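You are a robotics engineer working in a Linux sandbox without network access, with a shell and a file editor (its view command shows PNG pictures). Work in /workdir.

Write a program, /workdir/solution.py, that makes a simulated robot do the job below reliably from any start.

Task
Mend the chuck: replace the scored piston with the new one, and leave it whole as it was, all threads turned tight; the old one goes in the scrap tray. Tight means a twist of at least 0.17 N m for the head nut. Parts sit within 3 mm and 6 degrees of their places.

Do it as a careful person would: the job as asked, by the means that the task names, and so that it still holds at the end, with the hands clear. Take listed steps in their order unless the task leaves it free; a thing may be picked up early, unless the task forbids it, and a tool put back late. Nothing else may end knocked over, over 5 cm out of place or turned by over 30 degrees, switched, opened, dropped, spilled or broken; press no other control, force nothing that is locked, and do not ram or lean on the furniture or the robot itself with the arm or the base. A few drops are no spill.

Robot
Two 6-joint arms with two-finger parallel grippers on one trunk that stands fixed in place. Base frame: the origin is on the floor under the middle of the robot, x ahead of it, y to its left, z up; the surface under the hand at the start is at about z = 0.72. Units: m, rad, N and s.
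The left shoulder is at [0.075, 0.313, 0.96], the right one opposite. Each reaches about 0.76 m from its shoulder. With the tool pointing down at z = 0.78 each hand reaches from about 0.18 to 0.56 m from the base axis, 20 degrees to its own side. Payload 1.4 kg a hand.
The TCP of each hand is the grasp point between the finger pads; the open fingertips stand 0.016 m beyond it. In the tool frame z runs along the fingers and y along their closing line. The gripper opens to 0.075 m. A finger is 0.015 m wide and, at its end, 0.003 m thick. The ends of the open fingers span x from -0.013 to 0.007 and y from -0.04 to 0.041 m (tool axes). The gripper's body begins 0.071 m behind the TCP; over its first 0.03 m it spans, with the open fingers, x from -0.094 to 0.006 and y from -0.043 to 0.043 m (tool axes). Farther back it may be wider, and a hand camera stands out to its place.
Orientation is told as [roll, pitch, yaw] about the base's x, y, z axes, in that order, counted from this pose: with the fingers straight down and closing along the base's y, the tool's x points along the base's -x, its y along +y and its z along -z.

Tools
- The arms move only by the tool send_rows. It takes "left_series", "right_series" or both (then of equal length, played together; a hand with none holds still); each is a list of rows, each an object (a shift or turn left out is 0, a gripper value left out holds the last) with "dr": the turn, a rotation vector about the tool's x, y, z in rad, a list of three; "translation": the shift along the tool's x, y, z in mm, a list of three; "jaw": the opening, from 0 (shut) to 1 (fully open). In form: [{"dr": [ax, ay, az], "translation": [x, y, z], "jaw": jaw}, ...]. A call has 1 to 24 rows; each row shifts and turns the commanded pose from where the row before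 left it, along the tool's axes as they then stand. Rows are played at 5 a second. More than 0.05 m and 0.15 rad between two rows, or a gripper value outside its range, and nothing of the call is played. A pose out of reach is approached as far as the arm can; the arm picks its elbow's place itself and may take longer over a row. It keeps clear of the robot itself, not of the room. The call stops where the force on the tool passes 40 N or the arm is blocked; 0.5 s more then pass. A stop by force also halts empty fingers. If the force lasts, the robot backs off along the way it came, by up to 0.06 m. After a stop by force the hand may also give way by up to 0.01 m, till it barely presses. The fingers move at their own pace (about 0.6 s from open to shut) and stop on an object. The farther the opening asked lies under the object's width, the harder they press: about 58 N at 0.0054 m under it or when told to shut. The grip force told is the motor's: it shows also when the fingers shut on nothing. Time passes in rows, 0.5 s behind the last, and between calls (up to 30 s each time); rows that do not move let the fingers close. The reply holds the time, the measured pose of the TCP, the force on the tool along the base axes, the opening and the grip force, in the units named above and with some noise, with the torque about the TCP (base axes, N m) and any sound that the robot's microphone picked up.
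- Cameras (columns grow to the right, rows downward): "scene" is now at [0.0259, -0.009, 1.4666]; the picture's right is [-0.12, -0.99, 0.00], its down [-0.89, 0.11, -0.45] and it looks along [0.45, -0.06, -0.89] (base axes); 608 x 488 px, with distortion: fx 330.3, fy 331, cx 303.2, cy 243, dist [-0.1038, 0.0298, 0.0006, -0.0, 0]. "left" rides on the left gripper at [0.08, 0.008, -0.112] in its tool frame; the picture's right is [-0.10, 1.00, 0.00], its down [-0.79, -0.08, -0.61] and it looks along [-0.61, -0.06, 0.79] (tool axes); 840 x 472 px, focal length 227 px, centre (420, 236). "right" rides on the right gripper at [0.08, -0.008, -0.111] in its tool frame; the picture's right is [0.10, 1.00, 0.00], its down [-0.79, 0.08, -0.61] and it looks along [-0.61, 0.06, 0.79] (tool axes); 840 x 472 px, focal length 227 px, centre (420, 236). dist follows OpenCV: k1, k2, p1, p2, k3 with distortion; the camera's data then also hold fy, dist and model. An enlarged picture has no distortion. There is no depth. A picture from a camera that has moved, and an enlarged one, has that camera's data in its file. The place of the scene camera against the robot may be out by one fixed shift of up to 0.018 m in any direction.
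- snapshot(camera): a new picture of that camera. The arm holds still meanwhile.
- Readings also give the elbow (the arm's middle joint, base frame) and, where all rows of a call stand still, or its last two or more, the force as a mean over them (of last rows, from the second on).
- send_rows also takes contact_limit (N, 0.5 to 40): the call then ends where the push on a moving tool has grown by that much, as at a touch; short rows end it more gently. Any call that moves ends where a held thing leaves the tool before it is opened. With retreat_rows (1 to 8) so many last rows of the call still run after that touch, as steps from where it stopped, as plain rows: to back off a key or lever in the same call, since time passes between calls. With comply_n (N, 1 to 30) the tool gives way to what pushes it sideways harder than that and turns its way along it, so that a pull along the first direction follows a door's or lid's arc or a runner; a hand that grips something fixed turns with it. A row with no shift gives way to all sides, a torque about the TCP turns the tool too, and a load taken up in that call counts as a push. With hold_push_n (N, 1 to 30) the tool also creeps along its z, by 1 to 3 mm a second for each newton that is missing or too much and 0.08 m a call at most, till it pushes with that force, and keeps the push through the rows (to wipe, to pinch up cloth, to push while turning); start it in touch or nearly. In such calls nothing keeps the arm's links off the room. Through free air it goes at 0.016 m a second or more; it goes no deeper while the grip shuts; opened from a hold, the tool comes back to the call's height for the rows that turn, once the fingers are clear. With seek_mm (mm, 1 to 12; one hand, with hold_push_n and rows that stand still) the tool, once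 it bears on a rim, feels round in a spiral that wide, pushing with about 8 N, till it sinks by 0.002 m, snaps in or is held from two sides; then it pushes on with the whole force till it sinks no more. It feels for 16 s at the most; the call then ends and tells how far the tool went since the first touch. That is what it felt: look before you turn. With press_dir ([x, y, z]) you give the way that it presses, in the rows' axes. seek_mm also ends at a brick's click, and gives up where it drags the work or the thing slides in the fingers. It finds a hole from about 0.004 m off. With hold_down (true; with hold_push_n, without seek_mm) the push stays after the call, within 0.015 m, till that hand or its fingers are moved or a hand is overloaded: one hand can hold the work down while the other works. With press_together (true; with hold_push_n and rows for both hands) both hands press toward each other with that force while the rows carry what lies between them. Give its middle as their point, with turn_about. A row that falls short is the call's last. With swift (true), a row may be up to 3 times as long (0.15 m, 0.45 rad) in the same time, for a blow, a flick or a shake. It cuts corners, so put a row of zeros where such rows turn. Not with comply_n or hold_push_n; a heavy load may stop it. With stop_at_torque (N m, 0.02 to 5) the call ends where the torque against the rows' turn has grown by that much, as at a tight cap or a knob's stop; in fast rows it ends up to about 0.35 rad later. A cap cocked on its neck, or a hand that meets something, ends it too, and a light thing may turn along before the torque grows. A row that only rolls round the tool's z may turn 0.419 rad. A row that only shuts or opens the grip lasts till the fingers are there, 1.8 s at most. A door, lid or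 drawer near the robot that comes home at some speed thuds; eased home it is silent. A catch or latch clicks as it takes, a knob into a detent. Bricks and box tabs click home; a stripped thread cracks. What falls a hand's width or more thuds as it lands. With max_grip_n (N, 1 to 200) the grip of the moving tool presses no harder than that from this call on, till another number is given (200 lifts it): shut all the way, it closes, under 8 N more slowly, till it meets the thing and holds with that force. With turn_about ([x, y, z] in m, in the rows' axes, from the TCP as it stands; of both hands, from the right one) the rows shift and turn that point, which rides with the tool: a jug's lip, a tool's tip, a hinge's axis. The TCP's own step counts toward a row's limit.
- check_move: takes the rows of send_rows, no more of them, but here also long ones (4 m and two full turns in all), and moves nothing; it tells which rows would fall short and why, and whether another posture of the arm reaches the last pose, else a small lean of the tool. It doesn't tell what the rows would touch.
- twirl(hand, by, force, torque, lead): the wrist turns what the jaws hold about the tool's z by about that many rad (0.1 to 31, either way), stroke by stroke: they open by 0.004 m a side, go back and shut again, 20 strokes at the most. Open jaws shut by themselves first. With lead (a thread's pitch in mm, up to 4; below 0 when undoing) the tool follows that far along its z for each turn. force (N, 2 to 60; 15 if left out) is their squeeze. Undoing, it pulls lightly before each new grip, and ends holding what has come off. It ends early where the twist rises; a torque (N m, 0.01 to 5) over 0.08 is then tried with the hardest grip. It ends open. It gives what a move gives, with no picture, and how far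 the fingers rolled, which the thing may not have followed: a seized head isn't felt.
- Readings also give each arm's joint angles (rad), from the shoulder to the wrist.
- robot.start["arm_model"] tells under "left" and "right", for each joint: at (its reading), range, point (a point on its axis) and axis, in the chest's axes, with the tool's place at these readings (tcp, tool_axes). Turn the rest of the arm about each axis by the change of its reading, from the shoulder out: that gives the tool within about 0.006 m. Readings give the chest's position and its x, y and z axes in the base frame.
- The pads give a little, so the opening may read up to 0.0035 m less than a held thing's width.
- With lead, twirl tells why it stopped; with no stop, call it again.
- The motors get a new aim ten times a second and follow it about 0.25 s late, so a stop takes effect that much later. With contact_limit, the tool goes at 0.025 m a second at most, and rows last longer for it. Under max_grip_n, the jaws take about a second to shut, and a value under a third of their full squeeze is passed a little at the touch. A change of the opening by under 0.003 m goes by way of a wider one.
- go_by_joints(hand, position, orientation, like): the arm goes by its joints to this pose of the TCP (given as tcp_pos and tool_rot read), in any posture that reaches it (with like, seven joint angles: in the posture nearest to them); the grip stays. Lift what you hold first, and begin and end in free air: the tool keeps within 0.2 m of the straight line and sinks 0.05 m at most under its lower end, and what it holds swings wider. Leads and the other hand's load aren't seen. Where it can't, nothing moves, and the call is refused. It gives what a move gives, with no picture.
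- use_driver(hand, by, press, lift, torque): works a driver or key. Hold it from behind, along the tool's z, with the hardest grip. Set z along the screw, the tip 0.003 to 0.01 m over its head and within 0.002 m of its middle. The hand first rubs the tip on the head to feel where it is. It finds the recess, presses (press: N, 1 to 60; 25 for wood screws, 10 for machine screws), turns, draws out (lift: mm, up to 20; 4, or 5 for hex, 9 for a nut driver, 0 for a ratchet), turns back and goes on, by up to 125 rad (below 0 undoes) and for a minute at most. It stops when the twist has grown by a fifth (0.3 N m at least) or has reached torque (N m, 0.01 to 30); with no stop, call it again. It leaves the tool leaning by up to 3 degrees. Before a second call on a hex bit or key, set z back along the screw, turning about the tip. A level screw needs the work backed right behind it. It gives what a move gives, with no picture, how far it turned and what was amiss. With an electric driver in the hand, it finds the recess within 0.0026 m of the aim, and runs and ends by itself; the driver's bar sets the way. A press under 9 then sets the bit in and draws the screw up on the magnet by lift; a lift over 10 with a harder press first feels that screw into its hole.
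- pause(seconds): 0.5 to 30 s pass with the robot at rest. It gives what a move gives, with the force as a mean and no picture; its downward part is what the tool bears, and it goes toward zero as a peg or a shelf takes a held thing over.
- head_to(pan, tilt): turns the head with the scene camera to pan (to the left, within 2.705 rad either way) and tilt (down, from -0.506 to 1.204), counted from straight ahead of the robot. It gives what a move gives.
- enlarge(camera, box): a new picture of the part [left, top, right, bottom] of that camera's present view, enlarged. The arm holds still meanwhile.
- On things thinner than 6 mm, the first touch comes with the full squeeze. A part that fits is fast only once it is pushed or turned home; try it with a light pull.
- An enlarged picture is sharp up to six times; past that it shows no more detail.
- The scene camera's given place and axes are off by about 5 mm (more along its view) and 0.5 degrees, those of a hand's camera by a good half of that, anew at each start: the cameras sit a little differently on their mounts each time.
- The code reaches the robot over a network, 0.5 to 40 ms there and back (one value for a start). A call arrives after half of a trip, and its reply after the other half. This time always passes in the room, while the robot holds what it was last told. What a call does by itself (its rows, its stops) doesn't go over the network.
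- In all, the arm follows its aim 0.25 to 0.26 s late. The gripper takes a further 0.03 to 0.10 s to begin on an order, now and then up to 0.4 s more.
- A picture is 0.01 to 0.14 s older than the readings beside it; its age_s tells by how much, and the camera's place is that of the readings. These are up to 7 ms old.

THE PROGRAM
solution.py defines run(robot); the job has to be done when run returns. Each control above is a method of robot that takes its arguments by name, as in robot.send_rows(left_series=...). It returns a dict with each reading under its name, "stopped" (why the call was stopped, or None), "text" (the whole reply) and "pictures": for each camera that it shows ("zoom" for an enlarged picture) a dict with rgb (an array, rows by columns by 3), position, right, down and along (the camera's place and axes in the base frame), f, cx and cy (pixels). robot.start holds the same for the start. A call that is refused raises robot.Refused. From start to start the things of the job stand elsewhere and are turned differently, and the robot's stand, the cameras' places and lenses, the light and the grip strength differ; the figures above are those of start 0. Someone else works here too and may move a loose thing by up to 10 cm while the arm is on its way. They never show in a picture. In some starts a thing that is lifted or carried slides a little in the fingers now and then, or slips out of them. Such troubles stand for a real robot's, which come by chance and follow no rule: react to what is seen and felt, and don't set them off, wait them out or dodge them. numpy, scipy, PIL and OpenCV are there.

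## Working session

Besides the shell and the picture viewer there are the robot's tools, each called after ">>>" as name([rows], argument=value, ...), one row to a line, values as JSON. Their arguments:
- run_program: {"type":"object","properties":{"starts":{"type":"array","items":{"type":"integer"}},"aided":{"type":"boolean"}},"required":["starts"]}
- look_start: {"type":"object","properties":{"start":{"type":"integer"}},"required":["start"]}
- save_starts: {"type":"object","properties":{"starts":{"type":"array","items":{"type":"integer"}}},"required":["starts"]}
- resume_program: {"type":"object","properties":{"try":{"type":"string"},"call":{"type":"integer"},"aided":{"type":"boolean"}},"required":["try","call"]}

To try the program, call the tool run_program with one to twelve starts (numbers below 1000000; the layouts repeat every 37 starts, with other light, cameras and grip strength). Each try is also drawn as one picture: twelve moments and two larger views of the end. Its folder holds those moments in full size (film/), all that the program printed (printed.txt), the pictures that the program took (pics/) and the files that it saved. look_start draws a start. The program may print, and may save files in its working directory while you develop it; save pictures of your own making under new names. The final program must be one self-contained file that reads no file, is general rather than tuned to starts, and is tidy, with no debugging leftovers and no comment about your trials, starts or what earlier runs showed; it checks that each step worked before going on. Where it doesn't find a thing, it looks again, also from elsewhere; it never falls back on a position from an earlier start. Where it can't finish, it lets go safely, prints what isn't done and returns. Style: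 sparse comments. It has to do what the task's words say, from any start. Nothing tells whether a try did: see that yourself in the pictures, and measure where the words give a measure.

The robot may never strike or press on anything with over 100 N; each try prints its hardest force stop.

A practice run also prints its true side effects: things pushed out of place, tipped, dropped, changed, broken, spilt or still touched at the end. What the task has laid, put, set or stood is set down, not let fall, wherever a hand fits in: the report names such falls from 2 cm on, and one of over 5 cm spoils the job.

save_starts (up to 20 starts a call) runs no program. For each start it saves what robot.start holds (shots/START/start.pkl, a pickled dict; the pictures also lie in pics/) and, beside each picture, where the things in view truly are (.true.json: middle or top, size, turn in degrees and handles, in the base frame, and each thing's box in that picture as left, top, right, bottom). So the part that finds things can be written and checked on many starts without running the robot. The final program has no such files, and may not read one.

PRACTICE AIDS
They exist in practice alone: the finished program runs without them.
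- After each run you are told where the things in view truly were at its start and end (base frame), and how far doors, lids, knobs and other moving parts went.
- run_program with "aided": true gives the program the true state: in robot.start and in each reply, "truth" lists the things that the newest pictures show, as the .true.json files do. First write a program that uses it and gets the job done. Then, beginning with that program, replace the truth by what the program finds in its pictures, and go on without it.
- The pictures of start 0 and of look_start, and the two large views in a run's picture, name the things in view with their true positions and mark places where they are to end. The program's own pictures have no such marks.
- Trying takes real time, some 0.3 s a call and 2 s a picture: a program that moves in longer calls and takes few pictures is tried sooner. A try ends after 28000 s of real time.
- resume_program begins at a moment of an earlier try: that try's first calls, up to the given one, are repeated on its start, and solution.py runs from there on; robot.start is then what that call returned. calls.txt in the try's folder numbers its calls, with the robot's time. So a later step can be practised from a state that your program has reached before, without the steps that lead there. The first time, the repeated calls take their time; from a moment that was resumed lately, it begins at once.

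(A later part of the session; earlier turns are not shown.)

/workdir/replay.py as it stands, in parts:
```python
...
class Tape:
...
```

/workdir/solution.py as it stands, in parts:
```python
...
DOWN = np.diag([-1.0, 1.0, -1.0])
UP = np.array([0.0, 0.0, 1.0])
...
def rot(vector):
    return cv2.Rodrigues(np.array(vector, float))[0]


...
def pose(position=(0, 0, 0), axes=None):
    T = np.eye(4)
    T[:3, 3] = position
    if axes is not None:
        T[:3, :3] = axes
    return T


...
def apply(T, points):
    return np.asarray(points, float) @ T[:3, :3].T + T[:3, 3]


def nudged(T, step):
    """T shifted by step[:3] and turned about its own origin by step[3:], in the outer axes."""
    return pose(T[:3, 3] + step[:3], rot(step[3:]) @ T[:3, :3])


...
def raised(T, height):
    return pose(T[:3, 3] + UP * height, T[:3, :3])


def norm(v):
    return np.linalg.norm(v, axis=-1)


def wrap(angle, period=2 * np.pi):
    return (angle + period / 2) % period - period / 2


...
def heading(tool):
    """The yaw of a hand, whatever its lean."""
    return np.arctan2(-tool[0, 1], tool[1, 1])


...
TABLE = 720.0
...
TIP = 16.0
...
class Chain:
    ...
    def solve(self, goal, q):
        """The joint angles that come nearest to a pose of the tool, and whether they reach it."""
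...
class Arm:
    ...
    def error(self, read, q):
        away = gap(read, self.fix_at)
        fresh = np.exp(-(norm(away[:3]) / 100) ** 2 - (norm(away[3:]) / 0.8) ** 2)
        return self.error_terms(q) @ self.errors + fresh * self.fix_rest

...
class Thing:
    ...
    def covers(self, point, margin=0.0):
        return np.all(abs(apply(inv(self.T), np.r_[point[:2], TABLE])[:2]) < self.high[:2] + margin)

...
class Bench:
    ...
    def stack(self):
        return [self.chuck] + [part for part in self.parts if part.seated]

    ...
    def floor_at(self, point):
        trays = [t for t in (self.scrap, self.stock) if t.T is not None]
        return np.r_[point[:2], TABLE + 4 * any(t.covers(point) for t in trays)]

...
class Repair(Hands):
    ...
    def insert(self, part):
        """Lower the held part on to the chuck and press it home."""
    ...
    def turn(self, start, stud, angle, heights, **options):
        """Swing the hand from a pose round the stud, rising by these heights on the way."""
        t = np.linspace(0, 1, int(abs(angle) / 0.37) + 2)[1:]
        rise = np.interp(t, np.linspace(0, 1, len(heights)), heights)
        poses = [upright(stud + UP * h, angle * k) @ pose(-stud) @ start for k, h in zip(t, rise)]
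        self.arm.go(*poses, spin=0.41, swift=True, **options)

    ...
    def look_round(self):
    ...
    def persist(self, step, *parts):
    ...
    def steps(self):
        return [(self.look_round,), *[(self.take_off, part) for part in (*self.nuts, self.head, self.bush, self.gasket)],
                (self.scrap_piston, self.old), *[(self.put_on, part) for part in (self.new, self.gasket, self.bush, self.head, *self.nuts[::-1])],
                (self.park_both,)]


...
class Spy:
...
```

```bash
cd /workdir && cat > mock.py <<'E'
"""Kinematic stand-in with stubbed hand vision: catches crashes and planning failures."""
from replay import *
import time
m=types.ModuleType('sol'); sys.modules['sol']=m; exec(compile(open('/workdir/solution.py').read(),'solution.py','exec'),m.__dict__)
globals().update({k:v for k,v in m.__dict__.items() if not k.startswith('__') and k not in('run',)})
class Mock:
    Refused=Tape.Refused
    def __init__(s,j,last):
        s.j=j; s.last=dict(last); s.start=j.robot.start; s.t=0; s.aim={a.side:a.aim for a in j.arms}; s.w={a.side:75. for a in j.arms}; s.q={a.side:a.q for a in j.arms}; s.turn={n:0. for n in j.nuts}; s.grab=None
    def send_rows(s,**k):
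        for a in s.j.arms:
            rows=k.get(a.side+'_series')
            if not rows: continue
            assert len(rows)<=24
            for r in rows:
                f=3 if k.get('swift') else 1; assert norm(np.array(r['translation'],float))<=50*f and norm(np.array(r.get('dr',[0,0,0]),float))<=.15*f
                old=s.aim[a.side]; T=s.aim[a.side]=old@pose(r['translation'],rot(r.get('dr',[0,0,0]))); s.t+=.2
                s.q[a.side],ok=a.chain.solve(T,s.q[a.side])
                if not ok: print('MOCK out of reach')
                tip=apply(nudged(T,a.error(T,s.q[a.side])),UP*TIP)
                if s.grab: s.turn[s.grab]=max(s.turn[s.grab]+wrap(heading(T)-heading(old)),-9 if s.hard else min(0,s.turn[s.grab]))
                if 'jaw' in r:
                    s.grab=None; s.w[a.side]=r['jaw']*75; s.hard=k.get('max_grip_n',200)>50
                    if r['jaw']==0:
                        p=min((p for p in s.j.parts if p.T is not None),key=lambda p:norm(apply(p.T,UP*p.grip)-tip)+30*(p.seated and p not in s.j.nuts and p is not s.j.stack()[1])); s.w[a.side]=p.width-1.3
                        if p in s.j.nuts and p.seated: s.grab=p
            s.t+=.5; T=s.aim[a.side]; true=nudged(T,a.error(T,s.q[a.side])); mz=.1
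            if a.part:
                P=true@a.part.in_hand; z=s.j.floor_at(P[:3,3])[2]
                if s.j.chuck.covers(P[:3,3]): z=TABLE+a.part.seat[2]+5*(a.part in s.j.nuts)
                if a.part in s.j.nuts and P[2,3]<z and z>800 and not s.grab: s.grab=a.part; s.turn[a.part]=38
                T=raised(T,max(0,z-P[2,3]))
            if s.grab and s.turn[s.grab]<37.9: T=raised(T,min(0,TABLE+108-apply(true,UP*TIP)[2])); mz+=max(0,-s.turn[s.grab])*.7+.1*(s.turn[s.grab]<0)
            s.last.update({a.side+'_tcp_pos':T[:3,3]/1000,a.side+'_tool_rot':Rotation.from_matrix(T[:3,:3]@DOWN).as_euler('xyz'),a.side+'_joint angles':np.insert(a.chain.solve(T,s.q[a.side])[0],2,0),a.side+'_grip_width':s.w[a.side]/1000,a.side+'_moment':[0,0,mz]})
        return dict(s.last,stopped=None,text='',t=s.t)
def go(run):
    t=Tape(run); spy=m.Spy(t); j=m.Repair(spy)
    with contextlib.redirect_stdout(io.StringIO()): j.look_round()
    spy.r=Mock(j,spy.log[1][3])
    for n in('fix','see','see_held','sits'): setattr(j,n,lambda *a:True)
    for a in j.arms: a.find_mount=lambda:True
    for k,s in enumerate(j.steps()[1:]): print('STEP',k,s[0].__name__,[p.name for p in s[1:]],spy.r.t,time.process_time()); j.persist(*s)
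    print('DONE',run,spy.r.t)
if __name__=='__main__': go(sys.argv[1])
E
for r in 016_start23 016_start3; do python3 mock.py $r > /tmp/mock_$r.txt 2>&1 & done; wait; for r in 016_start23 016_start3; do grep -v "travel.*clash 0\|undone\|lined\|put \|TRUTH" /tmp/mock_$r.txt | cut -c1-130 | tail -50; done
```

```text
STEP 0 take_off ['head nut'] 0 13.592605289
SWEEP [  12.   -115.79   76.21]
  spot head nut [ -21.32 -105.38    0.  ] 2.5
STEP 1 take_off ['head nut'] 65.2000000000002 15.677139184
SWEEP [ 32.   -94.72  37.28]
  spot head nut [-85.21 -88.96   0.  ] 1.7
STEP 2 take_off ['jaw head'] 261.3999999999971 19.072498593
  spot jaw head [-165.    -56.43    0.  ] 3.8
STEP 3 take_off ['guide bush'] 290.29999999999603 19.693209756
  spot guide bush [  42.68 -105.81    0.  ] 2.9
STEP 4 take_off ['gasket'] 317.5999999999952 20.212660516
  spot gasket [ 138.68 -106.45    0.  ] 12.8
STEP 5 scrap_piston ['scored piston'] 365.09999999999354 21.768670969
  spot scored piston [  90.36 -154.13    0.  ] 5.7
  travel right [615. -98. 813.] level 840.0 clash 1 13
STEP 6 put_on ['new piston'] 459.7999999999901 24.894530571
BRING new piston 3.0 5.117568680276625 left
455 entered -15.4 T [528.2  86.9 815.8] aim-read [ 2.1 -0.8  4.  -0.2 -0.5 -0. ] F [ 1.1 -0.7  0.3] M [0.  0.  0.1] w 8.7 0
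457 pressed -0.2 T [504.7  98.7 811.7] aim-read [  2.4  -0.9 -26.3  -0.2  -0.5  -0. ] F [ 1.1 -0.7  0.3] M [0.  0.  0.1] w 8.7 0
STEP 7 put_on ['gasket'] 508.9999999999886 26.302584026
BRING gasket 3.61471815276291 7.032009348908046 left
501 entered -15.7 T [536.6  83.6 817.9] aim-read [ 0.5 -1.3  3.5 -0.2 -0.3 -0.1] F [ 1.1 -0.7  0.3] M [0.  0.  0.1] w 46.7 0
503 pressed 0.0 T [525.8  90.9 794.6] aim-read [  0.8  -1.4 -18.8  -0.2  -0.3  -0.1] F [ 1.1 -0.7  0.3] M [0.  0.  0.1] w 46.7 0
STEP 8 put_on ['guide bush'] 564.5999999999951 27.242278632
BRING guide bush 1.0 6.0 left
544 entered -15.8 T [533.6  84.2 821.7] aim-read [ 1.2 -0.4  3.5 -0.1 -0.3 -0. ] F [ 1.1 -0.7  0.3] M [0.  0.  0.1] w 24.7 0
546 pressed -0.0 T [520.9  91.7 814. ] aim-read [  1.4  -0.4 -19.   -0.1  -0.3  -0. ] F [ 1.1 -0.7  0.3] M [0.  0.  0.1] w 24.7 0
STEP 9 put_on ['jaw head'] 607.9000000000001 28.14494202
BRING jaw head 2.278040323261949 7.151126914950611 left
581 entered -7.9 T [538.7  84.2 843.1] aim-read [ 2.3 -1.9  6.  -0.6 -0.7 -0. ] F [ 1.1 -0.7  0.3] M [0.  0.  0.1] w 43.7 0
583 pressed 0.0 T [529.4  92.  817. ] aim-read [  2.9  -2.3 -12.4  -0.6  -0.7  -0. ] F [ 1.1 -0.7  0.3] M [0.  0.  0.1] w 43.7 0
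STEP 10 put_on ['head nut'] 647.2000000000048 28.958293812
SWEEP [ 32.   -94.72  37.28]
619 on stud 5.1 T [524.1  37.4 847.8] aim-read [  0.8  -0.6 -15.7  -0.1  -0.3   0. ] F [ 1.1 -0.7  0.3] M [0.  0.  0.1] w 23.2 0
620 started 5.0 T [530.5  52.5 847.7] aim-read [  0.8  -0.6 -19.8  -0.1  -0.3   0. ] F [ 1.1 -0.7  0.3] M [0.  0.  0.1] w 23.2 0
621 pulled -6.0 T [529.3  52.9 841.7] aim-read [ 0.7 -0.5 15.  -0.1 -0.3  0. ] F [ 1.1 -0.7  0.3] M [0.  0.  0.1] w 23.2 0
SWEEP [ 32.   -94.72  37.28]
  TIGHT 722 [0.1 0.1 0.1 0.1 0.1 0.1 0.1 0.1 0.1 0.1 0.1 0.1 0.1 0.1 0.1 0.1 0.1] [0.12 0.15 0.17 0.2  0.22 0.25 0.27 0.3  0.32 0.
STEP 11 put_on ['head nut'] 806.7000000000253 33.574719232
SWEEP [  12.   -115.79   76.21]
764 on stud 5.0 T [531.7 128.  848.5] aim-read [  0.6  -0.1 -12.1  -0.1  -0.2   0. ] F [ 1.1 -0.7  0.3] M [0.  0.  0.1] w 23.2 0
765 started 5.0 T [530.3 129.3 848.4] aim-read [  0.6  -0.1 -16.5  -0.1  -0.2   0. ] F [ 1.1 -0.7  0.3] M [0.  0.  0.1] w 23.2 0
766 pulled -4.9 T [529.1 129.7 843.5] aim-read [ 0.5 -0.1 13.8 -0.1 -0.2  0. ] F [ 1.1 -0.7  0.3] M [0.  0.  0.1] w 23.2 0
SWEEP [  12.   -115.79   76.21]
  TIGHT 921 [0.1 0.1 0.1 0.1 0.1 0.1 0.1 0.1 0.1 0.1 0.1] [0.12 0.15 0.17 0.2  0.22 0.25 0.27 0.3  0.32 0.34] 0.035887997228670455
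STEP 12 park_both [] 1002.8000000000472 37.431319551
DONE 016_start23 1007.1000000000481
STEP 0 take_off ['head nut'] 0 15.961089156
SWEEP [   0.   -122.45  117.55]
  spot head nut [-11.53 -99.73   0.  ] 2.6
STEP 1 take_off ['head nut'] 131.70000000000076 18.213921938
SWEEP [   0.   -134.31  105.69]
  spot head nut [ 52.47 -99.99   0.  ] 3.0
STEP 2 take_off ['jaw head'] 236.39999999999688 20.263119783
  spot jaw head [-139.32  -51.19    0.  ] 3.5
STEP 3 take_off ['guide bush'] 266.39999999999594 20.860127784
  spot guide bush [-75.46 -83.46   0.  ] 3.6
STEP 4 take_off ['gasket'] 294.3999999999951 21.268726432
  spot gasket [132.74 -36.33   0.  ] 6.7
STEP 5 scrap_piston ['scored piston'] 326.49999999999403 21.965256998
  travel left [429. -39. 814.] level 840.0 clash 2 15
STEP 6 put_on ['new piston'] 363.4999999999929 22.433500778
BRING new piston 3.0 5.0 left
318 entered -14.2 T [473.6 238.  817.7] aim-read [ 2.2 -0.3  3.  -0.1 -0.5 -0. ] F [ 1.4 -0.9  0.7] M [0.  0.  0.1] w 8.7 0
320 pressed -0.2 T [448.8 242.5 812.4] aim-read [  2.5  -0.3 -20.4  -0.1  -0.5  -0. ] F [ 1.4 -0.9  0.7] M [0.  0.  0.1] w 8.7 0
STEP 7 put_on ['gasket'] 407.9999999999916 23.706019617
BRING gasket 4.155278941959205 6.418759524048987 left
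362 entered -14.9 T [482.5 238.3 819.7] aim-read [ 0.7 -0.4  2.5  0.  -0.2 -0.1] F [ 1.4 -0.9  0.7] M [0.  0.  0.1] w 46.7 0
364 pressed -0.0 T [473.7 237.6 795.5] aim-read [  0.9  -0.3 -12.8   0.   -0.2  -0.1] F [ 1.4 -0.9  0.7] M [0.  0.  0.1] w 46.7 0
STEP 8 put_on ['guide bush'] 453.39999999999026 24.577038412
BRING guide bush 1.0 5.0 left
401 entered -14.6 T [480.  237.5 821.4] aim-read [ 1.2 -0.6  2.5 -0.  -0.3 -0. ] F [ 1.4 -0.9  0.7] M [0.  0.  0.1] w 24.7 0
403 pressed -0.1 T [465.8 239.3 812.6] aim-read [  1.4  -0.6 -13.2  -0.   -0.3  -0. ] F [ 1.4 -0.9  0.7] M [0.  0.  0.1] w 24.7 0
STEP 9 put_on ['jaw head'] 492.49999999998914 25.425946562
BRING jaw head 1.6120893422735856 6.418759524048987 left
433 entered -10.9 T [484.2 235.6 839.5] aim-read [ 1.7  0.4  3.3  0.1 -0.5 -0. ] F [ 1.4 -0.9  0.7] M [0.  0.  0.1] w 43.7 0
435 pressed 0.0 T [477.2 233.4 816.4] aim-read [ 2.   0.5 -8.5  0.1 -0.5 -0. ] F [ 1.4 -0.9  0.7] M [0.  0.  0.1] w 43.7 0
STEP 10 put_on ['head nut'] 527.8999999999907 26.056050483
SWEEP [   0.   -134.31  105.69]
474 on stud 5.0 T [474.6 196.1 846.9] aim-read [  1.   -0.2 -11.   -0.1  -0.3   0. ] F [ 1.4 -0.9  0.7] M [0.  0.  0.1] w 23.2 0
475 started 5.0 T [475.1 193.7 846.9] aim-read [  1.   -0.2 -10.6  -0.1  -0.3   0. ] F [ 1.4 -0.9  0.7] M [0.  0.  0.1] w 23.2 0
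476 pulled -2.9 T [475.4 193.6 844. ] aim-read [ 0.9 -0.2 16.3 -0.1 -0.3  0. ] F [ 1.4 -0.9  0.7] M [0.  0.  0.1] w 23.2 0
SWEEP [   0.   -134.31  105.69]
  TIGHT 553 [0.1 0.1 0.1 0.1 0.1 0.1 0.1 0.1 0.1] [0.12 0.15 0.17 0.2  0.22 0.25 0.27 0.3  0.32 0.34] 0.026199300399250367
STEP 11 put_on ['head nut'] 670.9000000000098 29.044510045
SWEEP [   0.   -122.45  117.55]
  travel left [483. 282. 864.] level 840.0 clash 3 30
593 on stud 5.0 T [473.9 283.2 846.5] aim-read [  1.1  -0.1 -10.5  -0.1  -0.3   0. ] F [ 1.4 -0.9  0.7] M [0.  0.  0.1] w 23.2 0
594 started 5.0 T [475.  282.6 846.6] aim-read [  1.1  -0.1 -10.1  -0.1  -0.3   0. ] F [ 1.4 -0.9  0.7] M [0.  0.  0.1] w 23.2 0
595 pulled -2.6 T [475.3 282.7 844. ] aim-read [ 0.9 -0.1 15.8 -0.1 -0.3  0. ] F [ 1.4 -0.9  0.7] M [0.  0.  0.1] w 23.2 0
SWEEP [   0.   -122.45  117.55]
  TIGHT 662 [0.1 0.1 0.1 0.1 0.1 0.1 0.1 0.1 0.1] [0.12 0.15 0.17 0.2  0.22 0.25 0.27 0.3  0.32 0.34] -0.07603089421298496
STEP 12 park_both [] 813.0000000000297 31.963370744
DONE 016_start3 816.7000000000304
```

```bash
cd /workdir && ls && wc -l src/* exp/log.py exp/e10.py && cat mk.sh && cat exp/e10.py && cat exp/log.py
```

```text
cal6.pkl
dev.py
ed.py
exp
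finger.pkl
mk.sh
mock.py
model0.py
mont.py
pic.py
pics
pre.py
replay.py
runs
s14.pkl
shots
solution.py
src
start0
t1.py
t10.py
t11.py
t12.py
t13.py
t14.py
t15.py
t16.py
t2.py
t3.py
t4.py
t5.py
t6.py
t7.py
t8.py
t9.py
tab.py
   92 src/a_geom.py
   75 src/b2_parts.py
  270 src/b_vision.py
   52 src/c_kin.py
  227 src/d_arm.py
   93 src/e_scene.py
  242 src/f_bench.py
  497 src/g_job.py
   39 exp/log.py
   12 exp/e10.py
 1599 total
#!/bin/bash
for f in src/a_geom.py src/b_vision.py src/b2_parts.py src/c_kin.py src/d_arm.py src/e_scene.py src/f_bench.py src/g_job.py exp/log.py "$@"; do cat $f; echo; echo; done > solution.py
def strip_test(j):
    j.look_round(); j.wake(j.arm); a=j.arm; nut=j.nuts[0]; stud=nut.T[:3,3]; lean,first,last=j.sweep(nut)
    j.take_hold(nut,last-.3,lean)
    for k in range(90):
        a.play([upright(stud,-(1 if k<15 else 2)*DEG)@pose(-stud)@a.aim],rest=2); show(a,'tighten %d'%k); truth(j.robot,'nut')
    a.go(a.T); a.jaws(44); j.park_both()
def exp(robot):
    j=Repair(robot)
    if START==43: return strip_test(j)
    for k,s in enumerate(j.steps()):
        print('STEP',k,s[0].__name__,[p.name for p in s[1:]],'call',len(robot.log),'cpu %.0f'%time.process_time()); j.persist(*s)
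        if k in(0,5,6,10): keep(j,'s%d'%k)
import pickle, time, os, sys, types
np.set_printoptions(precision=2,suppress=True,linewidth=200,legacy='1.25')
U=np.array([1,1,1,DEG,DEG,DEG])
START=int(os.getcwd().split('start')[-1]) if '_start' in os.getcwd() else -1
class Spy:
    def __init__(s,robot): s.r=robot; s.start=robot.start; s.Refused=robot.Refused; s.log=[]; s.truth=robot.start.get('truth')
    def __getattr__(s,name):
        def f(**k):
            r=getattr(s.r,name)(**k); s.last=r; s.truth=r.get('truth')
            s.log.append((len(s.log)+1,name,k,{a:b for a,b in r.items() if a!='pictures'}))
            extra=[l for l in r['text'].split('\n') if l and not l.startswith(('left_','right_','t:','chest','head pan','left joints','right joints','taken')) and 'times; it has' not in l]
            if (extra and name not in('enlarge','snapshot')) or r['stopped']: print('   #',len(s.log),name,r.get('t'),extra)
            return r
        return f
def show(a,tag=''):
    print(len(a.robot.log),tag,'T',a.T[:3,3].round(1),'aim-read',(gap(a.aim,a.read)/U).round(1),'F',a.force,'M',a.moment,'w %.1f %.0f'%(a.width,a.squeeze))
def truth(robot,*names):
    print('   TRUTH',[(t['name'],t.get('centre'),t.get('yaw'),t.get('tilt')) for t in robot.truth or [] if any(n in t['name'] for n in names)])
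def run(robot):
    s=Spy(robot); old=sys.stdout; sys.stdout=open('out.txt','w',buffering=1); pickle.dump(robot.start,open('start.pkl','wb'))
    try: exp(s); print('DONE',file=old)
    except Exception as e:
        import traceback; print('CRASH',traceback.format_exc()); print('CRASH',repr(e),file=old)
    finally: pickle.dump(s.log,open('log.pkl','wb')); sys.stdout=old
def _mod():
    m=types.ModuleType('sol'); sys.modules['sol']=m
    for k,v in list(globals().items()):
        if isinstance(v,type) and v.__module__ in('<run_path>','sol','__main__'): v.__module__='sol'; setattr(m,k,v)
def keep(a,name,*more):
    _mod(); r=a.robot
    class P(pickle.Pickler):
        def persistent_id(s,o): return 'robot' if o is r else None
    with open(name+'.pkl','wb') as f: P(f).dump((len(r.log),a,more))
def again(robot,path):
    _mod()
    class P(pickle.Unpickler):
        def persistent_load(s,o): return robot
    n,a,more=P(open('/workdir/runs/'+path+'.pkl','rb')).load(); robot.log=[None]*n
    return (a,*more)
```

```bash
cd /workdir && cat src/g_job.py
```

```text
# ---------------------------------------------------------------- moving things about

def hand_points(width):
    """Points on the fingers, the gripper's body and the camera, in the tool's axes."""
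    finger = np.array([(-4, 3, 16), (6, 3, 16), (-18, 5, 2), (6, 5, 2), (-28, 10, -16), (6, 10, -16),
                       (-38, 17, -34), (6, 17, -34), (-45, 23, -52), (6, 23, -52)]) + (0, width / 2, 0)
    body = [(x, y, -71) for x in (-94, -44, 6) for y in (0, 45)] + [(60, 24, -92), (100, 24, -105), (105, 24, -135), (-80, 35, -200)]
    half = np.vstack([finger, body])
    return np.vstack([half, half * (1, -1, 1)])


def grip_of(part, lean, yaw=0.0):
    """The part's pose in the axes of a tool that holds it."""
    return inv(hand(UP * part.grip, yaw, lean))


def cheapest(options):
    return min(options, key=lambda option: option[0])


class Hands(Bench):
    """Picks, carries and sets down parts, clear of everything else."""
    STAND = np.array([180.0, 915.0])

    def other(self, arm):
        return self.arms[arm is self.arms[0]]

    def holder(self, part):
        return next((arm for arm in self.arms if arm.part is part), None)

    def clash(self, arm, tool, width, but=(), load=None):
        """How far the hand and its load would reach into the margin round anything else."""
        points = apply(tool, np.vstack([hand_points(width), np.zeros((0, 3)) if load is None else load]))
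        depths = [thing.depth_of(points).max() + 8 for thing in self.things(arm.part, *but)]
        depths.append((self.STAND - points[:, ::2]).min(1).max())
        depths.append(np.minimum(lookup(self.blocked, points), TABLE + 280 - points[:, 2]).max())
        return max(0.0, *depths)

    def above(self, arm, T, rise):
        """The pose that much higher, or as high as the arm reaches."""
        return next((raised(T, h) for h in np.arange(rise, 0, -6) if arm.room(raised(T, h)) > DEG), T)

    def travel(self, arm, goal, jaw=None):
        """Go up, across and down to a pose, no higher than the things in the way ask for."""
        load = apply(arm.part.in_hand, arm.part.corners()) if arm.part else np.zeros((0, 3))
        width, best = max(arm.width, jaw or 0), None
        short = norm(gap(goal, arm.T)[:2]) < 20
        for level in TABLE + np.array([0] * int(short) + [60, 90, 120, 132, 150, 180]):
            ends = [self.above(arm, T, level - apply(T, np.vstack([load, UP * TIP]))[:, 2].min()) for T in (arm.T, goal)]
            up, down = arm.line([ends[0]], 20), arm.line([goal], 15, start=ends[1])
            across = arm.arc(up[-1], down[0])
            fine = np.linspace(across[0], across[-1], 2 * len(across))
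            depth = sum(self.clash(arm, arm.true_pose(q), width, load=load) for q in fine)
            if best is None or depth < best[0] - 5:
                best = depth, up + across[1:] + down[1:]
            if depth == 0:
                break
        print('  travel', arm.side, goal[:3, 3].round(), 'level', level, 'clash', round(best[0]), len(best[1]))  #D
        arm.parked = False
        arm.steer(eased(best[1]), jaw=jaw)

    def park(self, arm):
        if not arm.parked:
            rest = hand(arm.chain.points[0] * (0, 1.07, 0) + (270, 0, TABLE + 340), 0, 25 * DEG)
            up = arm.line([self.above(arm, arm.T, TABLE + 190 - arm.T[2, 3])], 25)
            arm.steer(eased(up + arm.arc(up[-1], arm.joints_for(rest))[1:]))
            arm.parked = True

    def park_both(self):
        for arm in self.arms:
            self.park(arm)

    def view_of_chuck(self, arm, height, turn, lean):
        middle = self.chuck.T[:3, 3]
        bearing = arm.bearing(middle)
        for back in range(20, 400, 20):
            tip = middle + (-back * np.cos(bearing), -back * np.sin(bearing), height)
            view = hand(tip, bearing + turn * DEG * min(1, 60 / back), (lean + min(back / 10, 20)) * DEG)
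            if arm.room(view) > 6 * DEG:
                return view
        raise Trouble('the chuck is out of reach')

    def wake(self, arm):
        """Clear the way for an arm and, the first time, find where its camera and its hand truly are."""
        self.park(self.other(arm))
        if arm.sighted:
            return
        reach = norm(GRID - arm.chain.points[0][:2])
        plain = inset(self.bare & ~self.shadow(self.things(), 0)) * (reach < 470) * (GRID[..., 0] > 350)
        for at in peaks(plain, 80, 4):
            yaw = arm.bearing(np.r_[at, 0])
            self.travel(arm, hand((*(at - 70 * np.array([np.cos(yaw), np.sin(yaw)])), TABLE + 150), yaw))
            if arm.find_mount():
                break
        fixes = 0
        for view in ((175, 0, 10), (150, 45, 0), (150, -45, 0), (140, 0, 32), (140, 80, 10), (160, -20, 20)):
            self.travel(arm, self.view_of_chuck(arm, *view))
            fixes += self.fix(arm)
        if fixes < 3:
            raise Trouble(f"the {arm.side} hand's camera does not find the chuck")
        arm.sighted = True

    def stance(self, arm, part, T, in_hand):
        """What it costs to hold a part at this pose, and for a round part the turn of that pose which costs least."""
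        on_chuck = self.chuck.covers(T[:3, 3])
        top = max(apply(t.T, t.corners())[:, 2].max() for t in self.stack() if t is not part)
        rise = top + 10 - T[2, 3] if on_chuck else 45
        but = self.stack() if on_chuck else [t for t in self.things() if t.covers(T[:3, 3])]
        bearing, best = arm.bearing(T[:3, 3]), (np.inf, None)
        for turned in [upright(T[:3, 3], bearing + yaw * DEG) for yaw in sorted(range(-100, 101, 20), key=abs)] if part.round else [T]:
            tool = turned @ inv(in_hand)
            cost = abs(wrap(heading(tool) - bearing))
            if cost < best[0]:
                cost += self.clash(arm, tool, part.width + 16, (part, *but)) / 2
            if cost < best[0]:
                room = arm.room(raised(tool, rise), tool) / DEG
                cost += max(0, 8 - room) ** 2 / 6 if room > 1 else np.inf
            if cost < best[0]:
                best = cost, turned
        return best

    def plan(self, arm, part, *poses):
        """The cost of the best grip with which an arm gets a part to all of these poses, and that grip."""
        best = (np.inf, None)
        for k, lean in enumerate(part.leans):
            for yaw in (0,) if part.round else (0, np.pi):
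                if k < best[0]:
                    grip = grip_of(part, lean, yaw)
                    best = cheapest([best, (k + sum(self.stance(arm, part, T, grip)[0] for T in poses), grip)])
        return best

    def tool_at(self, arm, part, T, in_hand):
        """The pose of a tool that holds a part at this place."""
        T = None if in_hand is None else self.stance(arm, part, T, in_hand)[1]
        if T is None:
            raise Trouble(f'the {arm.side} hand cannot hold the {part.name} there')
        return T @ inv(in_hand)

    def free_spot(self, part, near, arms, cost):
        """The pose on bare table, close to a point and to these arms, that suits a cost best."""
        free = self.bare.copy()
        for thing in self.things(part):
            free &= thing.depth_of(np.dstack([GRID, np.full(free.shape, thing.T[2, 3] + 1)])) < 0
        room, edge = inset(free), inset(self.bare)
        reach = np.max([norm(GRID - arm.chain.points[0][:2]) for arm in arms], 0)
        outline = np.array([(x, y, 0) for x in np.linspace(part.low[0], part.high[0], 5) for y in (part.low[1], 0, part.high[1])])
        spots = []
        for at in GRID[::4, ::4][((room > 35) & (reach < 600))[::4, ::4]]:
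            for turn in turns(1 if part.round else 8, 2 * np.pi):
                T = upright((*at, TABLE), yaw_of(self.chuck.T)) @ turn
                clear = lookup(room, apply(T, outline)).min()
                if clear > 22:
                    risk = max(0, 40 - clear) / 8 + max(0, 80 - lookup(edge, apply(T, outline)).min()) / 20
                    spots.append((norm(at - near[:2]) / 40 + risk + max(0, lookup(reach, at) - 440) / 25, T))
        best = (np.inf, None)
        for base, T in sorted(spots, key=lambda spot: spot[0]):
            if base + 1.5 < best[0]:
                best = cheapest([best, (base + cost(T), T)])
        if best[1] is None:
            raise Trouble(f'there is no free place for the {part.name}')
        print('  spot', part.name, apply(inv(self.chuck.T), best[1][:3, 3]), round(best[0], 1))  #D
        return best[1]

    def clamp(self, arm, part, force=200):
        arm.jaws(0, max_grip_n=force)
        if abs(arm.width + 1.3 - part.width) > 3:
            show(arm, 'MISSED')  #D
            arm.jaws(part.width + 16, max_grip_n=200)
            raise Trouble(f'the fingers missed the {part.name}')

    def hold(self, arm, part, in_hand):
        arm.part, part.seated, part.in_hand = part, False, in_hand.copy()
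        part.in_hand[1, 3] = 0

    def release(self, arm):
        self.things()
        part, arm.part = arm.part, None
        arm.go(arm.T)
        arm.jaws(part.width + 14)

    def pick(self, arm, part, grip):
        """Take a loose part from where it stands."""
        self.wake(arm)
        hover = part.high[2] - part.grip + 18
        for _ in range(4):
            tool = self.tool_at(arm, part, part.T, grip)
            self.travel(arm, raised(tool, hover), jaw=part.width + 22)
            self.fix(arm)
            if not (self.see(arm, part, 20) or self.see(arm, part, 110)):
                part.T = None
                raise Trouble(f'the {part.name} is not where it was')
            if norm(gap(part.T, tool @ grip)[:2]) < 6:
                break
        if part.round:
            part.T = upright(part.T[:3, 3], yaw_of(tool @ grip))
        tool = part.T @ inv(grip)
        arm.settle(raised(tool, hover - 12), 1.5)
        arm.settle(raised(tool, max(0, 4 - part.grip)), 0.8, pace=6)
        if part.grip < 4:
            arm.go(raised(tool, -2), pace=2)
        self.clamp(arm, part)
        self.hold(arm, part, inv(arm.T) @ part.T)
        arm.go(raised(arm.T, 20), pace=6)
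        self.see_held(arm)

    def put(self, arm, T):
        """Set the held part down on the table or in a tray."""
        part = arm.part
        self.travel(arm, raised(self.tool_at(arm, part, T, part.in_hand), 20))
        self.see_held(arm)
        self.fix(arm)
        tool = self.tool_at(arm, part, T, part.in_hand)
        arm.settle(raised(tool, 10), 2, tries=2)
        for depth in range(5, 26, 5):
            arm.go(raised(tool, -depth), pace=3)
            show(arm, 'put %.1f' % (arm.T[2, 3] - tool[2, 3]))  #D
            if arm.T[2, 3] > tool[2, 3] - depth + 3:
                break
        self.release(arm)
        part.stands_at(upright(self.floor_at(part.T[:3, 3]), part.yaw))
        arm.go(raised(arm.T, part.high[2] - part.grip + 18), pace=8)
        if not self.see(arm, part, 15):
            part.T = None
            raise Trouble(f'the {part.name} does not stand where it was put')

    def bring(self, part, goal, arms):
        """Get a part into the fingers of one of these arms, with a grip that suits its goal; by way of the table if need be."""
        taker = min(arms, key=lambda arm: self.plan(arm, part, goal)[0])
        giver, limit = self.holder(part), self.plan(taker, part, goal)[0] + 5
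        if giver in arms and self.stance(giver, part, goal, part.in_hand)[0] < limit:
            return giver
        if not giver:
            giver = min(self.arms, key=lambda arm: self.plan(arm, part, part.T)[0])
            cost, grip, arm = cheapest((*self.plan(arm, part, part.T, goal), arm) for arm in arms)
            print('BRING', part.name, cost, limit, arm.side)  #D
            if cost < limit + self.plan(giver, part, part.T)[0]:
                self.pick(arm, part, grip)
                return arm
            self.pick(giver, part, self.plan(giver, part, part.T)[1])
        between_us = (giver.chain.points[0] + taker.chain.points[0]) / 2 + (280, 0, 0)
        self.put(giver, self.free_spot(part, between_us, (giver, taker),
                                       lambda T: self.stance(giver, part, T, part.in_hand)[0] + self.plan(taker, part, T, goal)[0] - limit + 5))
        self.pick(taker, part, self.plan(taker, part, part.T, goal)[1])
        return taker

    def locate(self, thing):
        """Find a thing anew whose place has been lost."""
        if thing.T is None:
            self.park_both()
            if thing is not self.scrap:
                self.find_part(thing)
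            elif not self.find_tray(thing, self.surveys()):
                raise Trouble('the scrap tray is not in sight')


# ---------------------------------------------------------------- the repair

class Repair(Hands):
    PITCH, THREAD = 1.0, 6.1 * 2 * np.pi
    TWIST = 0.3

    def lift_off(self, part):
        """Draw a part up off the chuck."""
        arm = self.arm
        grip = self.plan(arm, part, part.T)[1]
        tool, rise = self.tool_at(arm, part, part.T, grip), self.chuck.high[2] + 9 - part.seat[2]
        self.travel(arm, raised(tool, rise - part.grip), jaw=part.width + 14)
        self.fix(arm)
        arm.settle(raised(tool, rise - part.grip - 5), 1.5)
        arm.settle(raised(tool, 5), 1.5)
        self.fix(arm)
        arm.settle(raised(tool, -1.0 * (part is self.gasket)), 0.7)
        self.clamp(arm, part)
        self.hold(arm, part, inv(arm.T) @ tool @ grip)
        arm.go(raised(arm.T, rise), pace=4)
        self.see_held(arm)

    def set_aside(self, arm):
        part = arm.part
        near = self.chuck.T[:3, 3] + 0.12 * (arm.chain.points[0] - self.chuck.T[:3, 3])
        self.put(arm, self.free_spot(part, near, [arm], lambda T: self.stance(arm, part, T, part.in_hand)[0]))

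    def height(self, seat):
        """How far the held part is above its seat."""
        return (self.arm.T @ self.arm.part.in_hand)[2, 3] - seat[2, 3]

    def line_up(self, seat, attempt):
        """The tool's pose for seating the held part, which is brought just over where it engages; later attempts feel round that place."""
        arm, part = self.arm, self.arm.part
        if attempt == 0:
            self.travel(arm, raised(seat, part.entry + 14) @ inv(part.in_hand))
            self.see_held(arm)
        arm.settle(raised(seat, part.entry + 5) @ inv(part.in_hand), 1.2)
        self.see_held(arm)
        self.fix(arm)
        seat = pose(0.5 * np.sqrt(max(0, attempt - 1)) * np.array([np.cos(2.4 * attempt), np.sin(2.4 * attempt), 0])) @ seat
        arm.settle(raised(seat, part.entry + 2) @ inv(part.in_hand), 0.45)
        print('  lined up', len(self.robot.log), gap(arm.T @ part.in_hand, seat) / U)  #D
        return seat @ inv(part.in_hand)

    def insert(self, part):
        """Lower the held part on to the chuck and press it home."""
        arm = self.arm
        seat = self.tool_at(arm, part, self.seat_of(part), part.in_hand) @ part.in_hand
        for attempt in range(12):
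            tool = self.line_up(seat, attempt)
            arm.go(raised(tool, part.entry - 10), pace=2)
            show(arm, 'entered %.1f' % (self.height(seat) - part.entry))  #D
            if self.height(seat) > part.entry - 5:
                continue
            arm.go(raised(tool, -2), pace=4)
            arm.go(arm.T, arm.T, arm.T, push=5)
            show(arm, 'pressed %.1f' % self.height(seat))  #D
            if self.height(seat) < 1.8:
                break
        else:
            raise Trouble(f'the {part.name} does not go on to its seat')
        self.release(arm)
        part.T, part.seated = self.seat_of(part), True
        arm.go(raised(arm.T, self.chuck.high[2] + 10 - part.seat[2] - part.grip), pace=8)
        self.fix(arm)
        self.sits(arm, part)

    def sweep(self, nut):
        """The lean of the hand, and its first and last yaw, for the longest stroke round a stud."""
        stud, best = self.seat_of(nut)[:3, 3], (0.5, None)
        for lean in nut.leans:
            first = None
            for yaw in self.arm.bearing(stud) + np.radians(range(-126, 127, 6)):
                if self.arm.room(hand(stud + UP * 32, yaw, lean), hand(stud + UP * 8, yaw, lean)) < 3 * DEG:
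                    first = None
                    continue
                first = yaw if first is None else first
                if yaw - first - 1.5 * lean > best[0]:
                    best = yaw - first - 1.5 * lean, (lean, first, yaw)
        if best[1] is None:
            raise Trouble('a stud is out of reach')
        print('SWEEP', np.degrees(best[1]))  #D
        return best[1]

    def turn(self, start, stud, angle, heights, **options):
        """Swing the hand from a pose round the stud, rising by these heights on the way."""
        t = np.linspace(0, 1, int(abs(angle) / 0.37) + 2)[1:]
        rise = np.interp(t, np.linspace(0, 1, len(heights)), heights)
        poses = [upright(stud + UP * h, angle * k) @ pose(-stud) @ start for k, h in zip(t, rise)]
        self.arm.go(*poses, spin=0.41, swift=True, **options)

    def take_hold(self, nut, yaw, lean, force=200, look=False):
        """Shut the fingers on a nut that is on its stud, with the hand at this yaw."""
        arm, stud = self.arm, self.seat_of(nut)[:3, 3]
        tool = hand(stud + UP * 11, yaw, lean)
        if norm(apply(arm.T, UP * TIP) - stud) < 25:
            arm.jaws(44, max_grip_n=200)
            now = arm.bearing(stud) + wrap(heading(arm.T) - arm.bearing(stud))
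            self.turn(hand(stud + UP * 11, now, lean), stud, yaw - now, (7, 7, 7, 7, 0))
        else:
            self.travel(arm, raised(tool, 21), jaw=44)
            look = True
        if look:
            self.fix(arm)
        arm.settle(tool, 1.0)
        self.clamp(arm, nut, force)
        return tool

    def unscrew(self, nut):
        """Undo a nut under a light pull, stroke by stroke, until it comes off in the fingers."""
        arm, stud = self.arm, self.seat_of(nut)[:3, 3]
        lean, first, last = self.sweep(nut)
        for _ in np.arange(0, 2 * self.THREAD, last - first):
            tool = self.take_hold(nut, first, lean)
            level, in_hand = arm.T[2, 3], inv(arm.T) @ upright(stud + UP * 6, first)
            self.turn(tool, stud, last - first, (0, 10, 10, 10))
            print('  undone %.2f rise %.1f' % (_ / 2 / np.pi, arm.T[2, 3] - level))  #D
            if arm.T[2, 3] - level > 4:
                self.hold(arm, nut, in_hand)
                arm.go(hand(stud + UP * 30, last, lean))
                self.see_held(arm)
                return
        raise Trouble('a nut does not come off')

    def start_thread(self, nut):
        """Put a nut on its stud and turn it until it stands a pull."""
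        arm, stud = self.arm, self.seat_of(nut)[:3, 3]
        lean, first, last = self.sweep(nut)
        if arm.part is not nut:
            self.pick(arm, nut, grip_of(nut, lean))
        seat = upright(stud, last)
        for attempt in range(10):
            tool = self.line_up(seat, attempt)
            arm.go(raised(tool, nut.entry - 5), pace=2)
            arm.go(arm.T, arm.T, push=4)
            show(arm, 'on stud %.1f' % self.height(seat))  #D
            self.turn(raised(tool, self.height(seat)), stud, first - last, (0, -1), push=4)
            level = self.height(seat)
            show(arm, 'started %.1f' % level)  #D
            arm.go(raised(arm.T, 9), pace=3)
            show(arm, 'pulled %.1f' % (self.height(seat) - level)); truth(self.robot, 'nut')  #D
            if self.height(seat) - level < 4:
                self.release(arm)
                nut.T, nut.seated = raised(seat, 3), True
                return
            self.turn(arm.T, stud, last - first, (3, 3))
        raise Trouble('a nut does not catch its thread')

    def tighten(self, nut):
        """Run a nut down in a grip that slips once it is snug, then twist it tight in the hardest grip."""
        arm, stud = self.arm, self.seat_of(nut)[:3, 3]
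        lean, first, last = self.sweep(nut)
        drags = []
        for turned in np.arange(2 * (last - first), 2 * self.THREAD, last - first):
            self.turn(self.take_hold(nut, last, lean, 12), stud, first - last, (0, 0))
            drags.append(arm.moment[2])
            if turned < self.THREAD + 1:
                continue
            nut.T, drag, twists = self.seat_of(nut), np.clip(np.median(drags), 0.05, 0.15), []
            self.take_hold(nut, (first + last) / 2 + 0.5, lean, look=True)
            while len(twists) < (30 if np.median(twists[-3:] or 0) > 0.08 else 8):
                arm.play([upright(stud, -2 * DEG) @ pose(-stud) @ arm.aim], rest=2)
                twists.append(arm.moment[2] - drag)
                if len(twists) > 2 and np.median(twists[-3:]) > self.TWIST:
                    print('  TIGHT', len(self.robot.log), np.round(drags, 2), np.round(twists, 2), gap(arm.aim, arm.read)[5] / DEG)  #D
                    arm.go(arm.T)
                    arm.jaws(44)
                    arm.go(raised(arm.T, 20))
                    return
            print('  NOT TIGHT', np.round(twists, 2))  #D
        raise Trouble('a nut does not come tight')

    def look_round(self):
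        self.park_both()
        self.find_chuck()
        self.arm = min(self.arms, key=lambda arm: norm(arm.chain.points[0] - self.chuck.T[:3, 3]))
        self.find_tray(self.stock, [self.survey])
        self.locate(self.scrap)
        self.locate(self.new)
        self.map_table()

    def take_off(self, part):
        self.locate(part)
        if part.seated:
            self.wake(self.arm)
            (self.unscrew if part in self.nuts else self.lift_off)(part)
        if self.holder(part):
            self.set_aside(self.arm)

    def scrap_piston(self, part):
        self.locate(self.scrap)
        self.locate(part)
        if part.seated:
            self.wake(self.arm)
            self.lift_off(part)
        if not self.holder(part) and self.scrap.covers(part.T[:3, 3], -15):
            return
        arm = self.bring(part, raised(self.scrap.T, 4), self.arms)
        self.travel(arm, raised(self.tool_at(arm, part, raised(self.scrap.T, 4), part.in_hand), 45))
        if not (self.see(arm, self.scrap, 24) or self.see(arm, self.scrap, 110)):
            self.scrap.T = None
            raise Trouble('the scrap tray is not where it was')
        self.put(arm, raised(self.scrap.T, 4))

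    def put_on(self, part):
        self.locate(part)
        if part in self.nuts:
            if not part.seated:
                self.start_thread(part)
            self.tighten(part)
            self.fix(self.arm)
            self.sits(self.arm, part)
        elif not part.seated:
            self.bring(part, self.seat_of(part), [self.arm])
            self.insert(part)

    def regroup(self):
        """After a step has failed, note what the hands have lost and open the empty ones."""
        self.things()
        for arm in self.arms:
            if not arm.parked:
                arm.play([], rest=3)
                if arm.part and abs(arm.width + 1.3 - arm.part.width) > 3:
                    arm.part.T, arm.part = None, None
                if not arm.part and arm.squeeze > 3:
                    arm.jaws(arm.width + 16, max_grip_n=200)

    def persist(self, step, *parts):
        for left in range(5, -1, -1):
            try:
                return step(*parts)
            except (Trouble, self.robot.Refused) as trouble:
                print('TROUBLE', len(self.robot.log), trouble); truth(self.robot, '')  #D
                self.regroup()
                if not left:
                    raise

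    def steps(self):
        return [(self.look_round,), *[(self.take_off, part) for part in (*self.nuts, self.head, self.bush, self.gasket)],
                (self.scrap_piston, self.old), *[(self.put_on, part) for part in (self.new, self.gasket, self.bush, self.head, *self.nuts[::-1])],
                (self.park_both,)]
```

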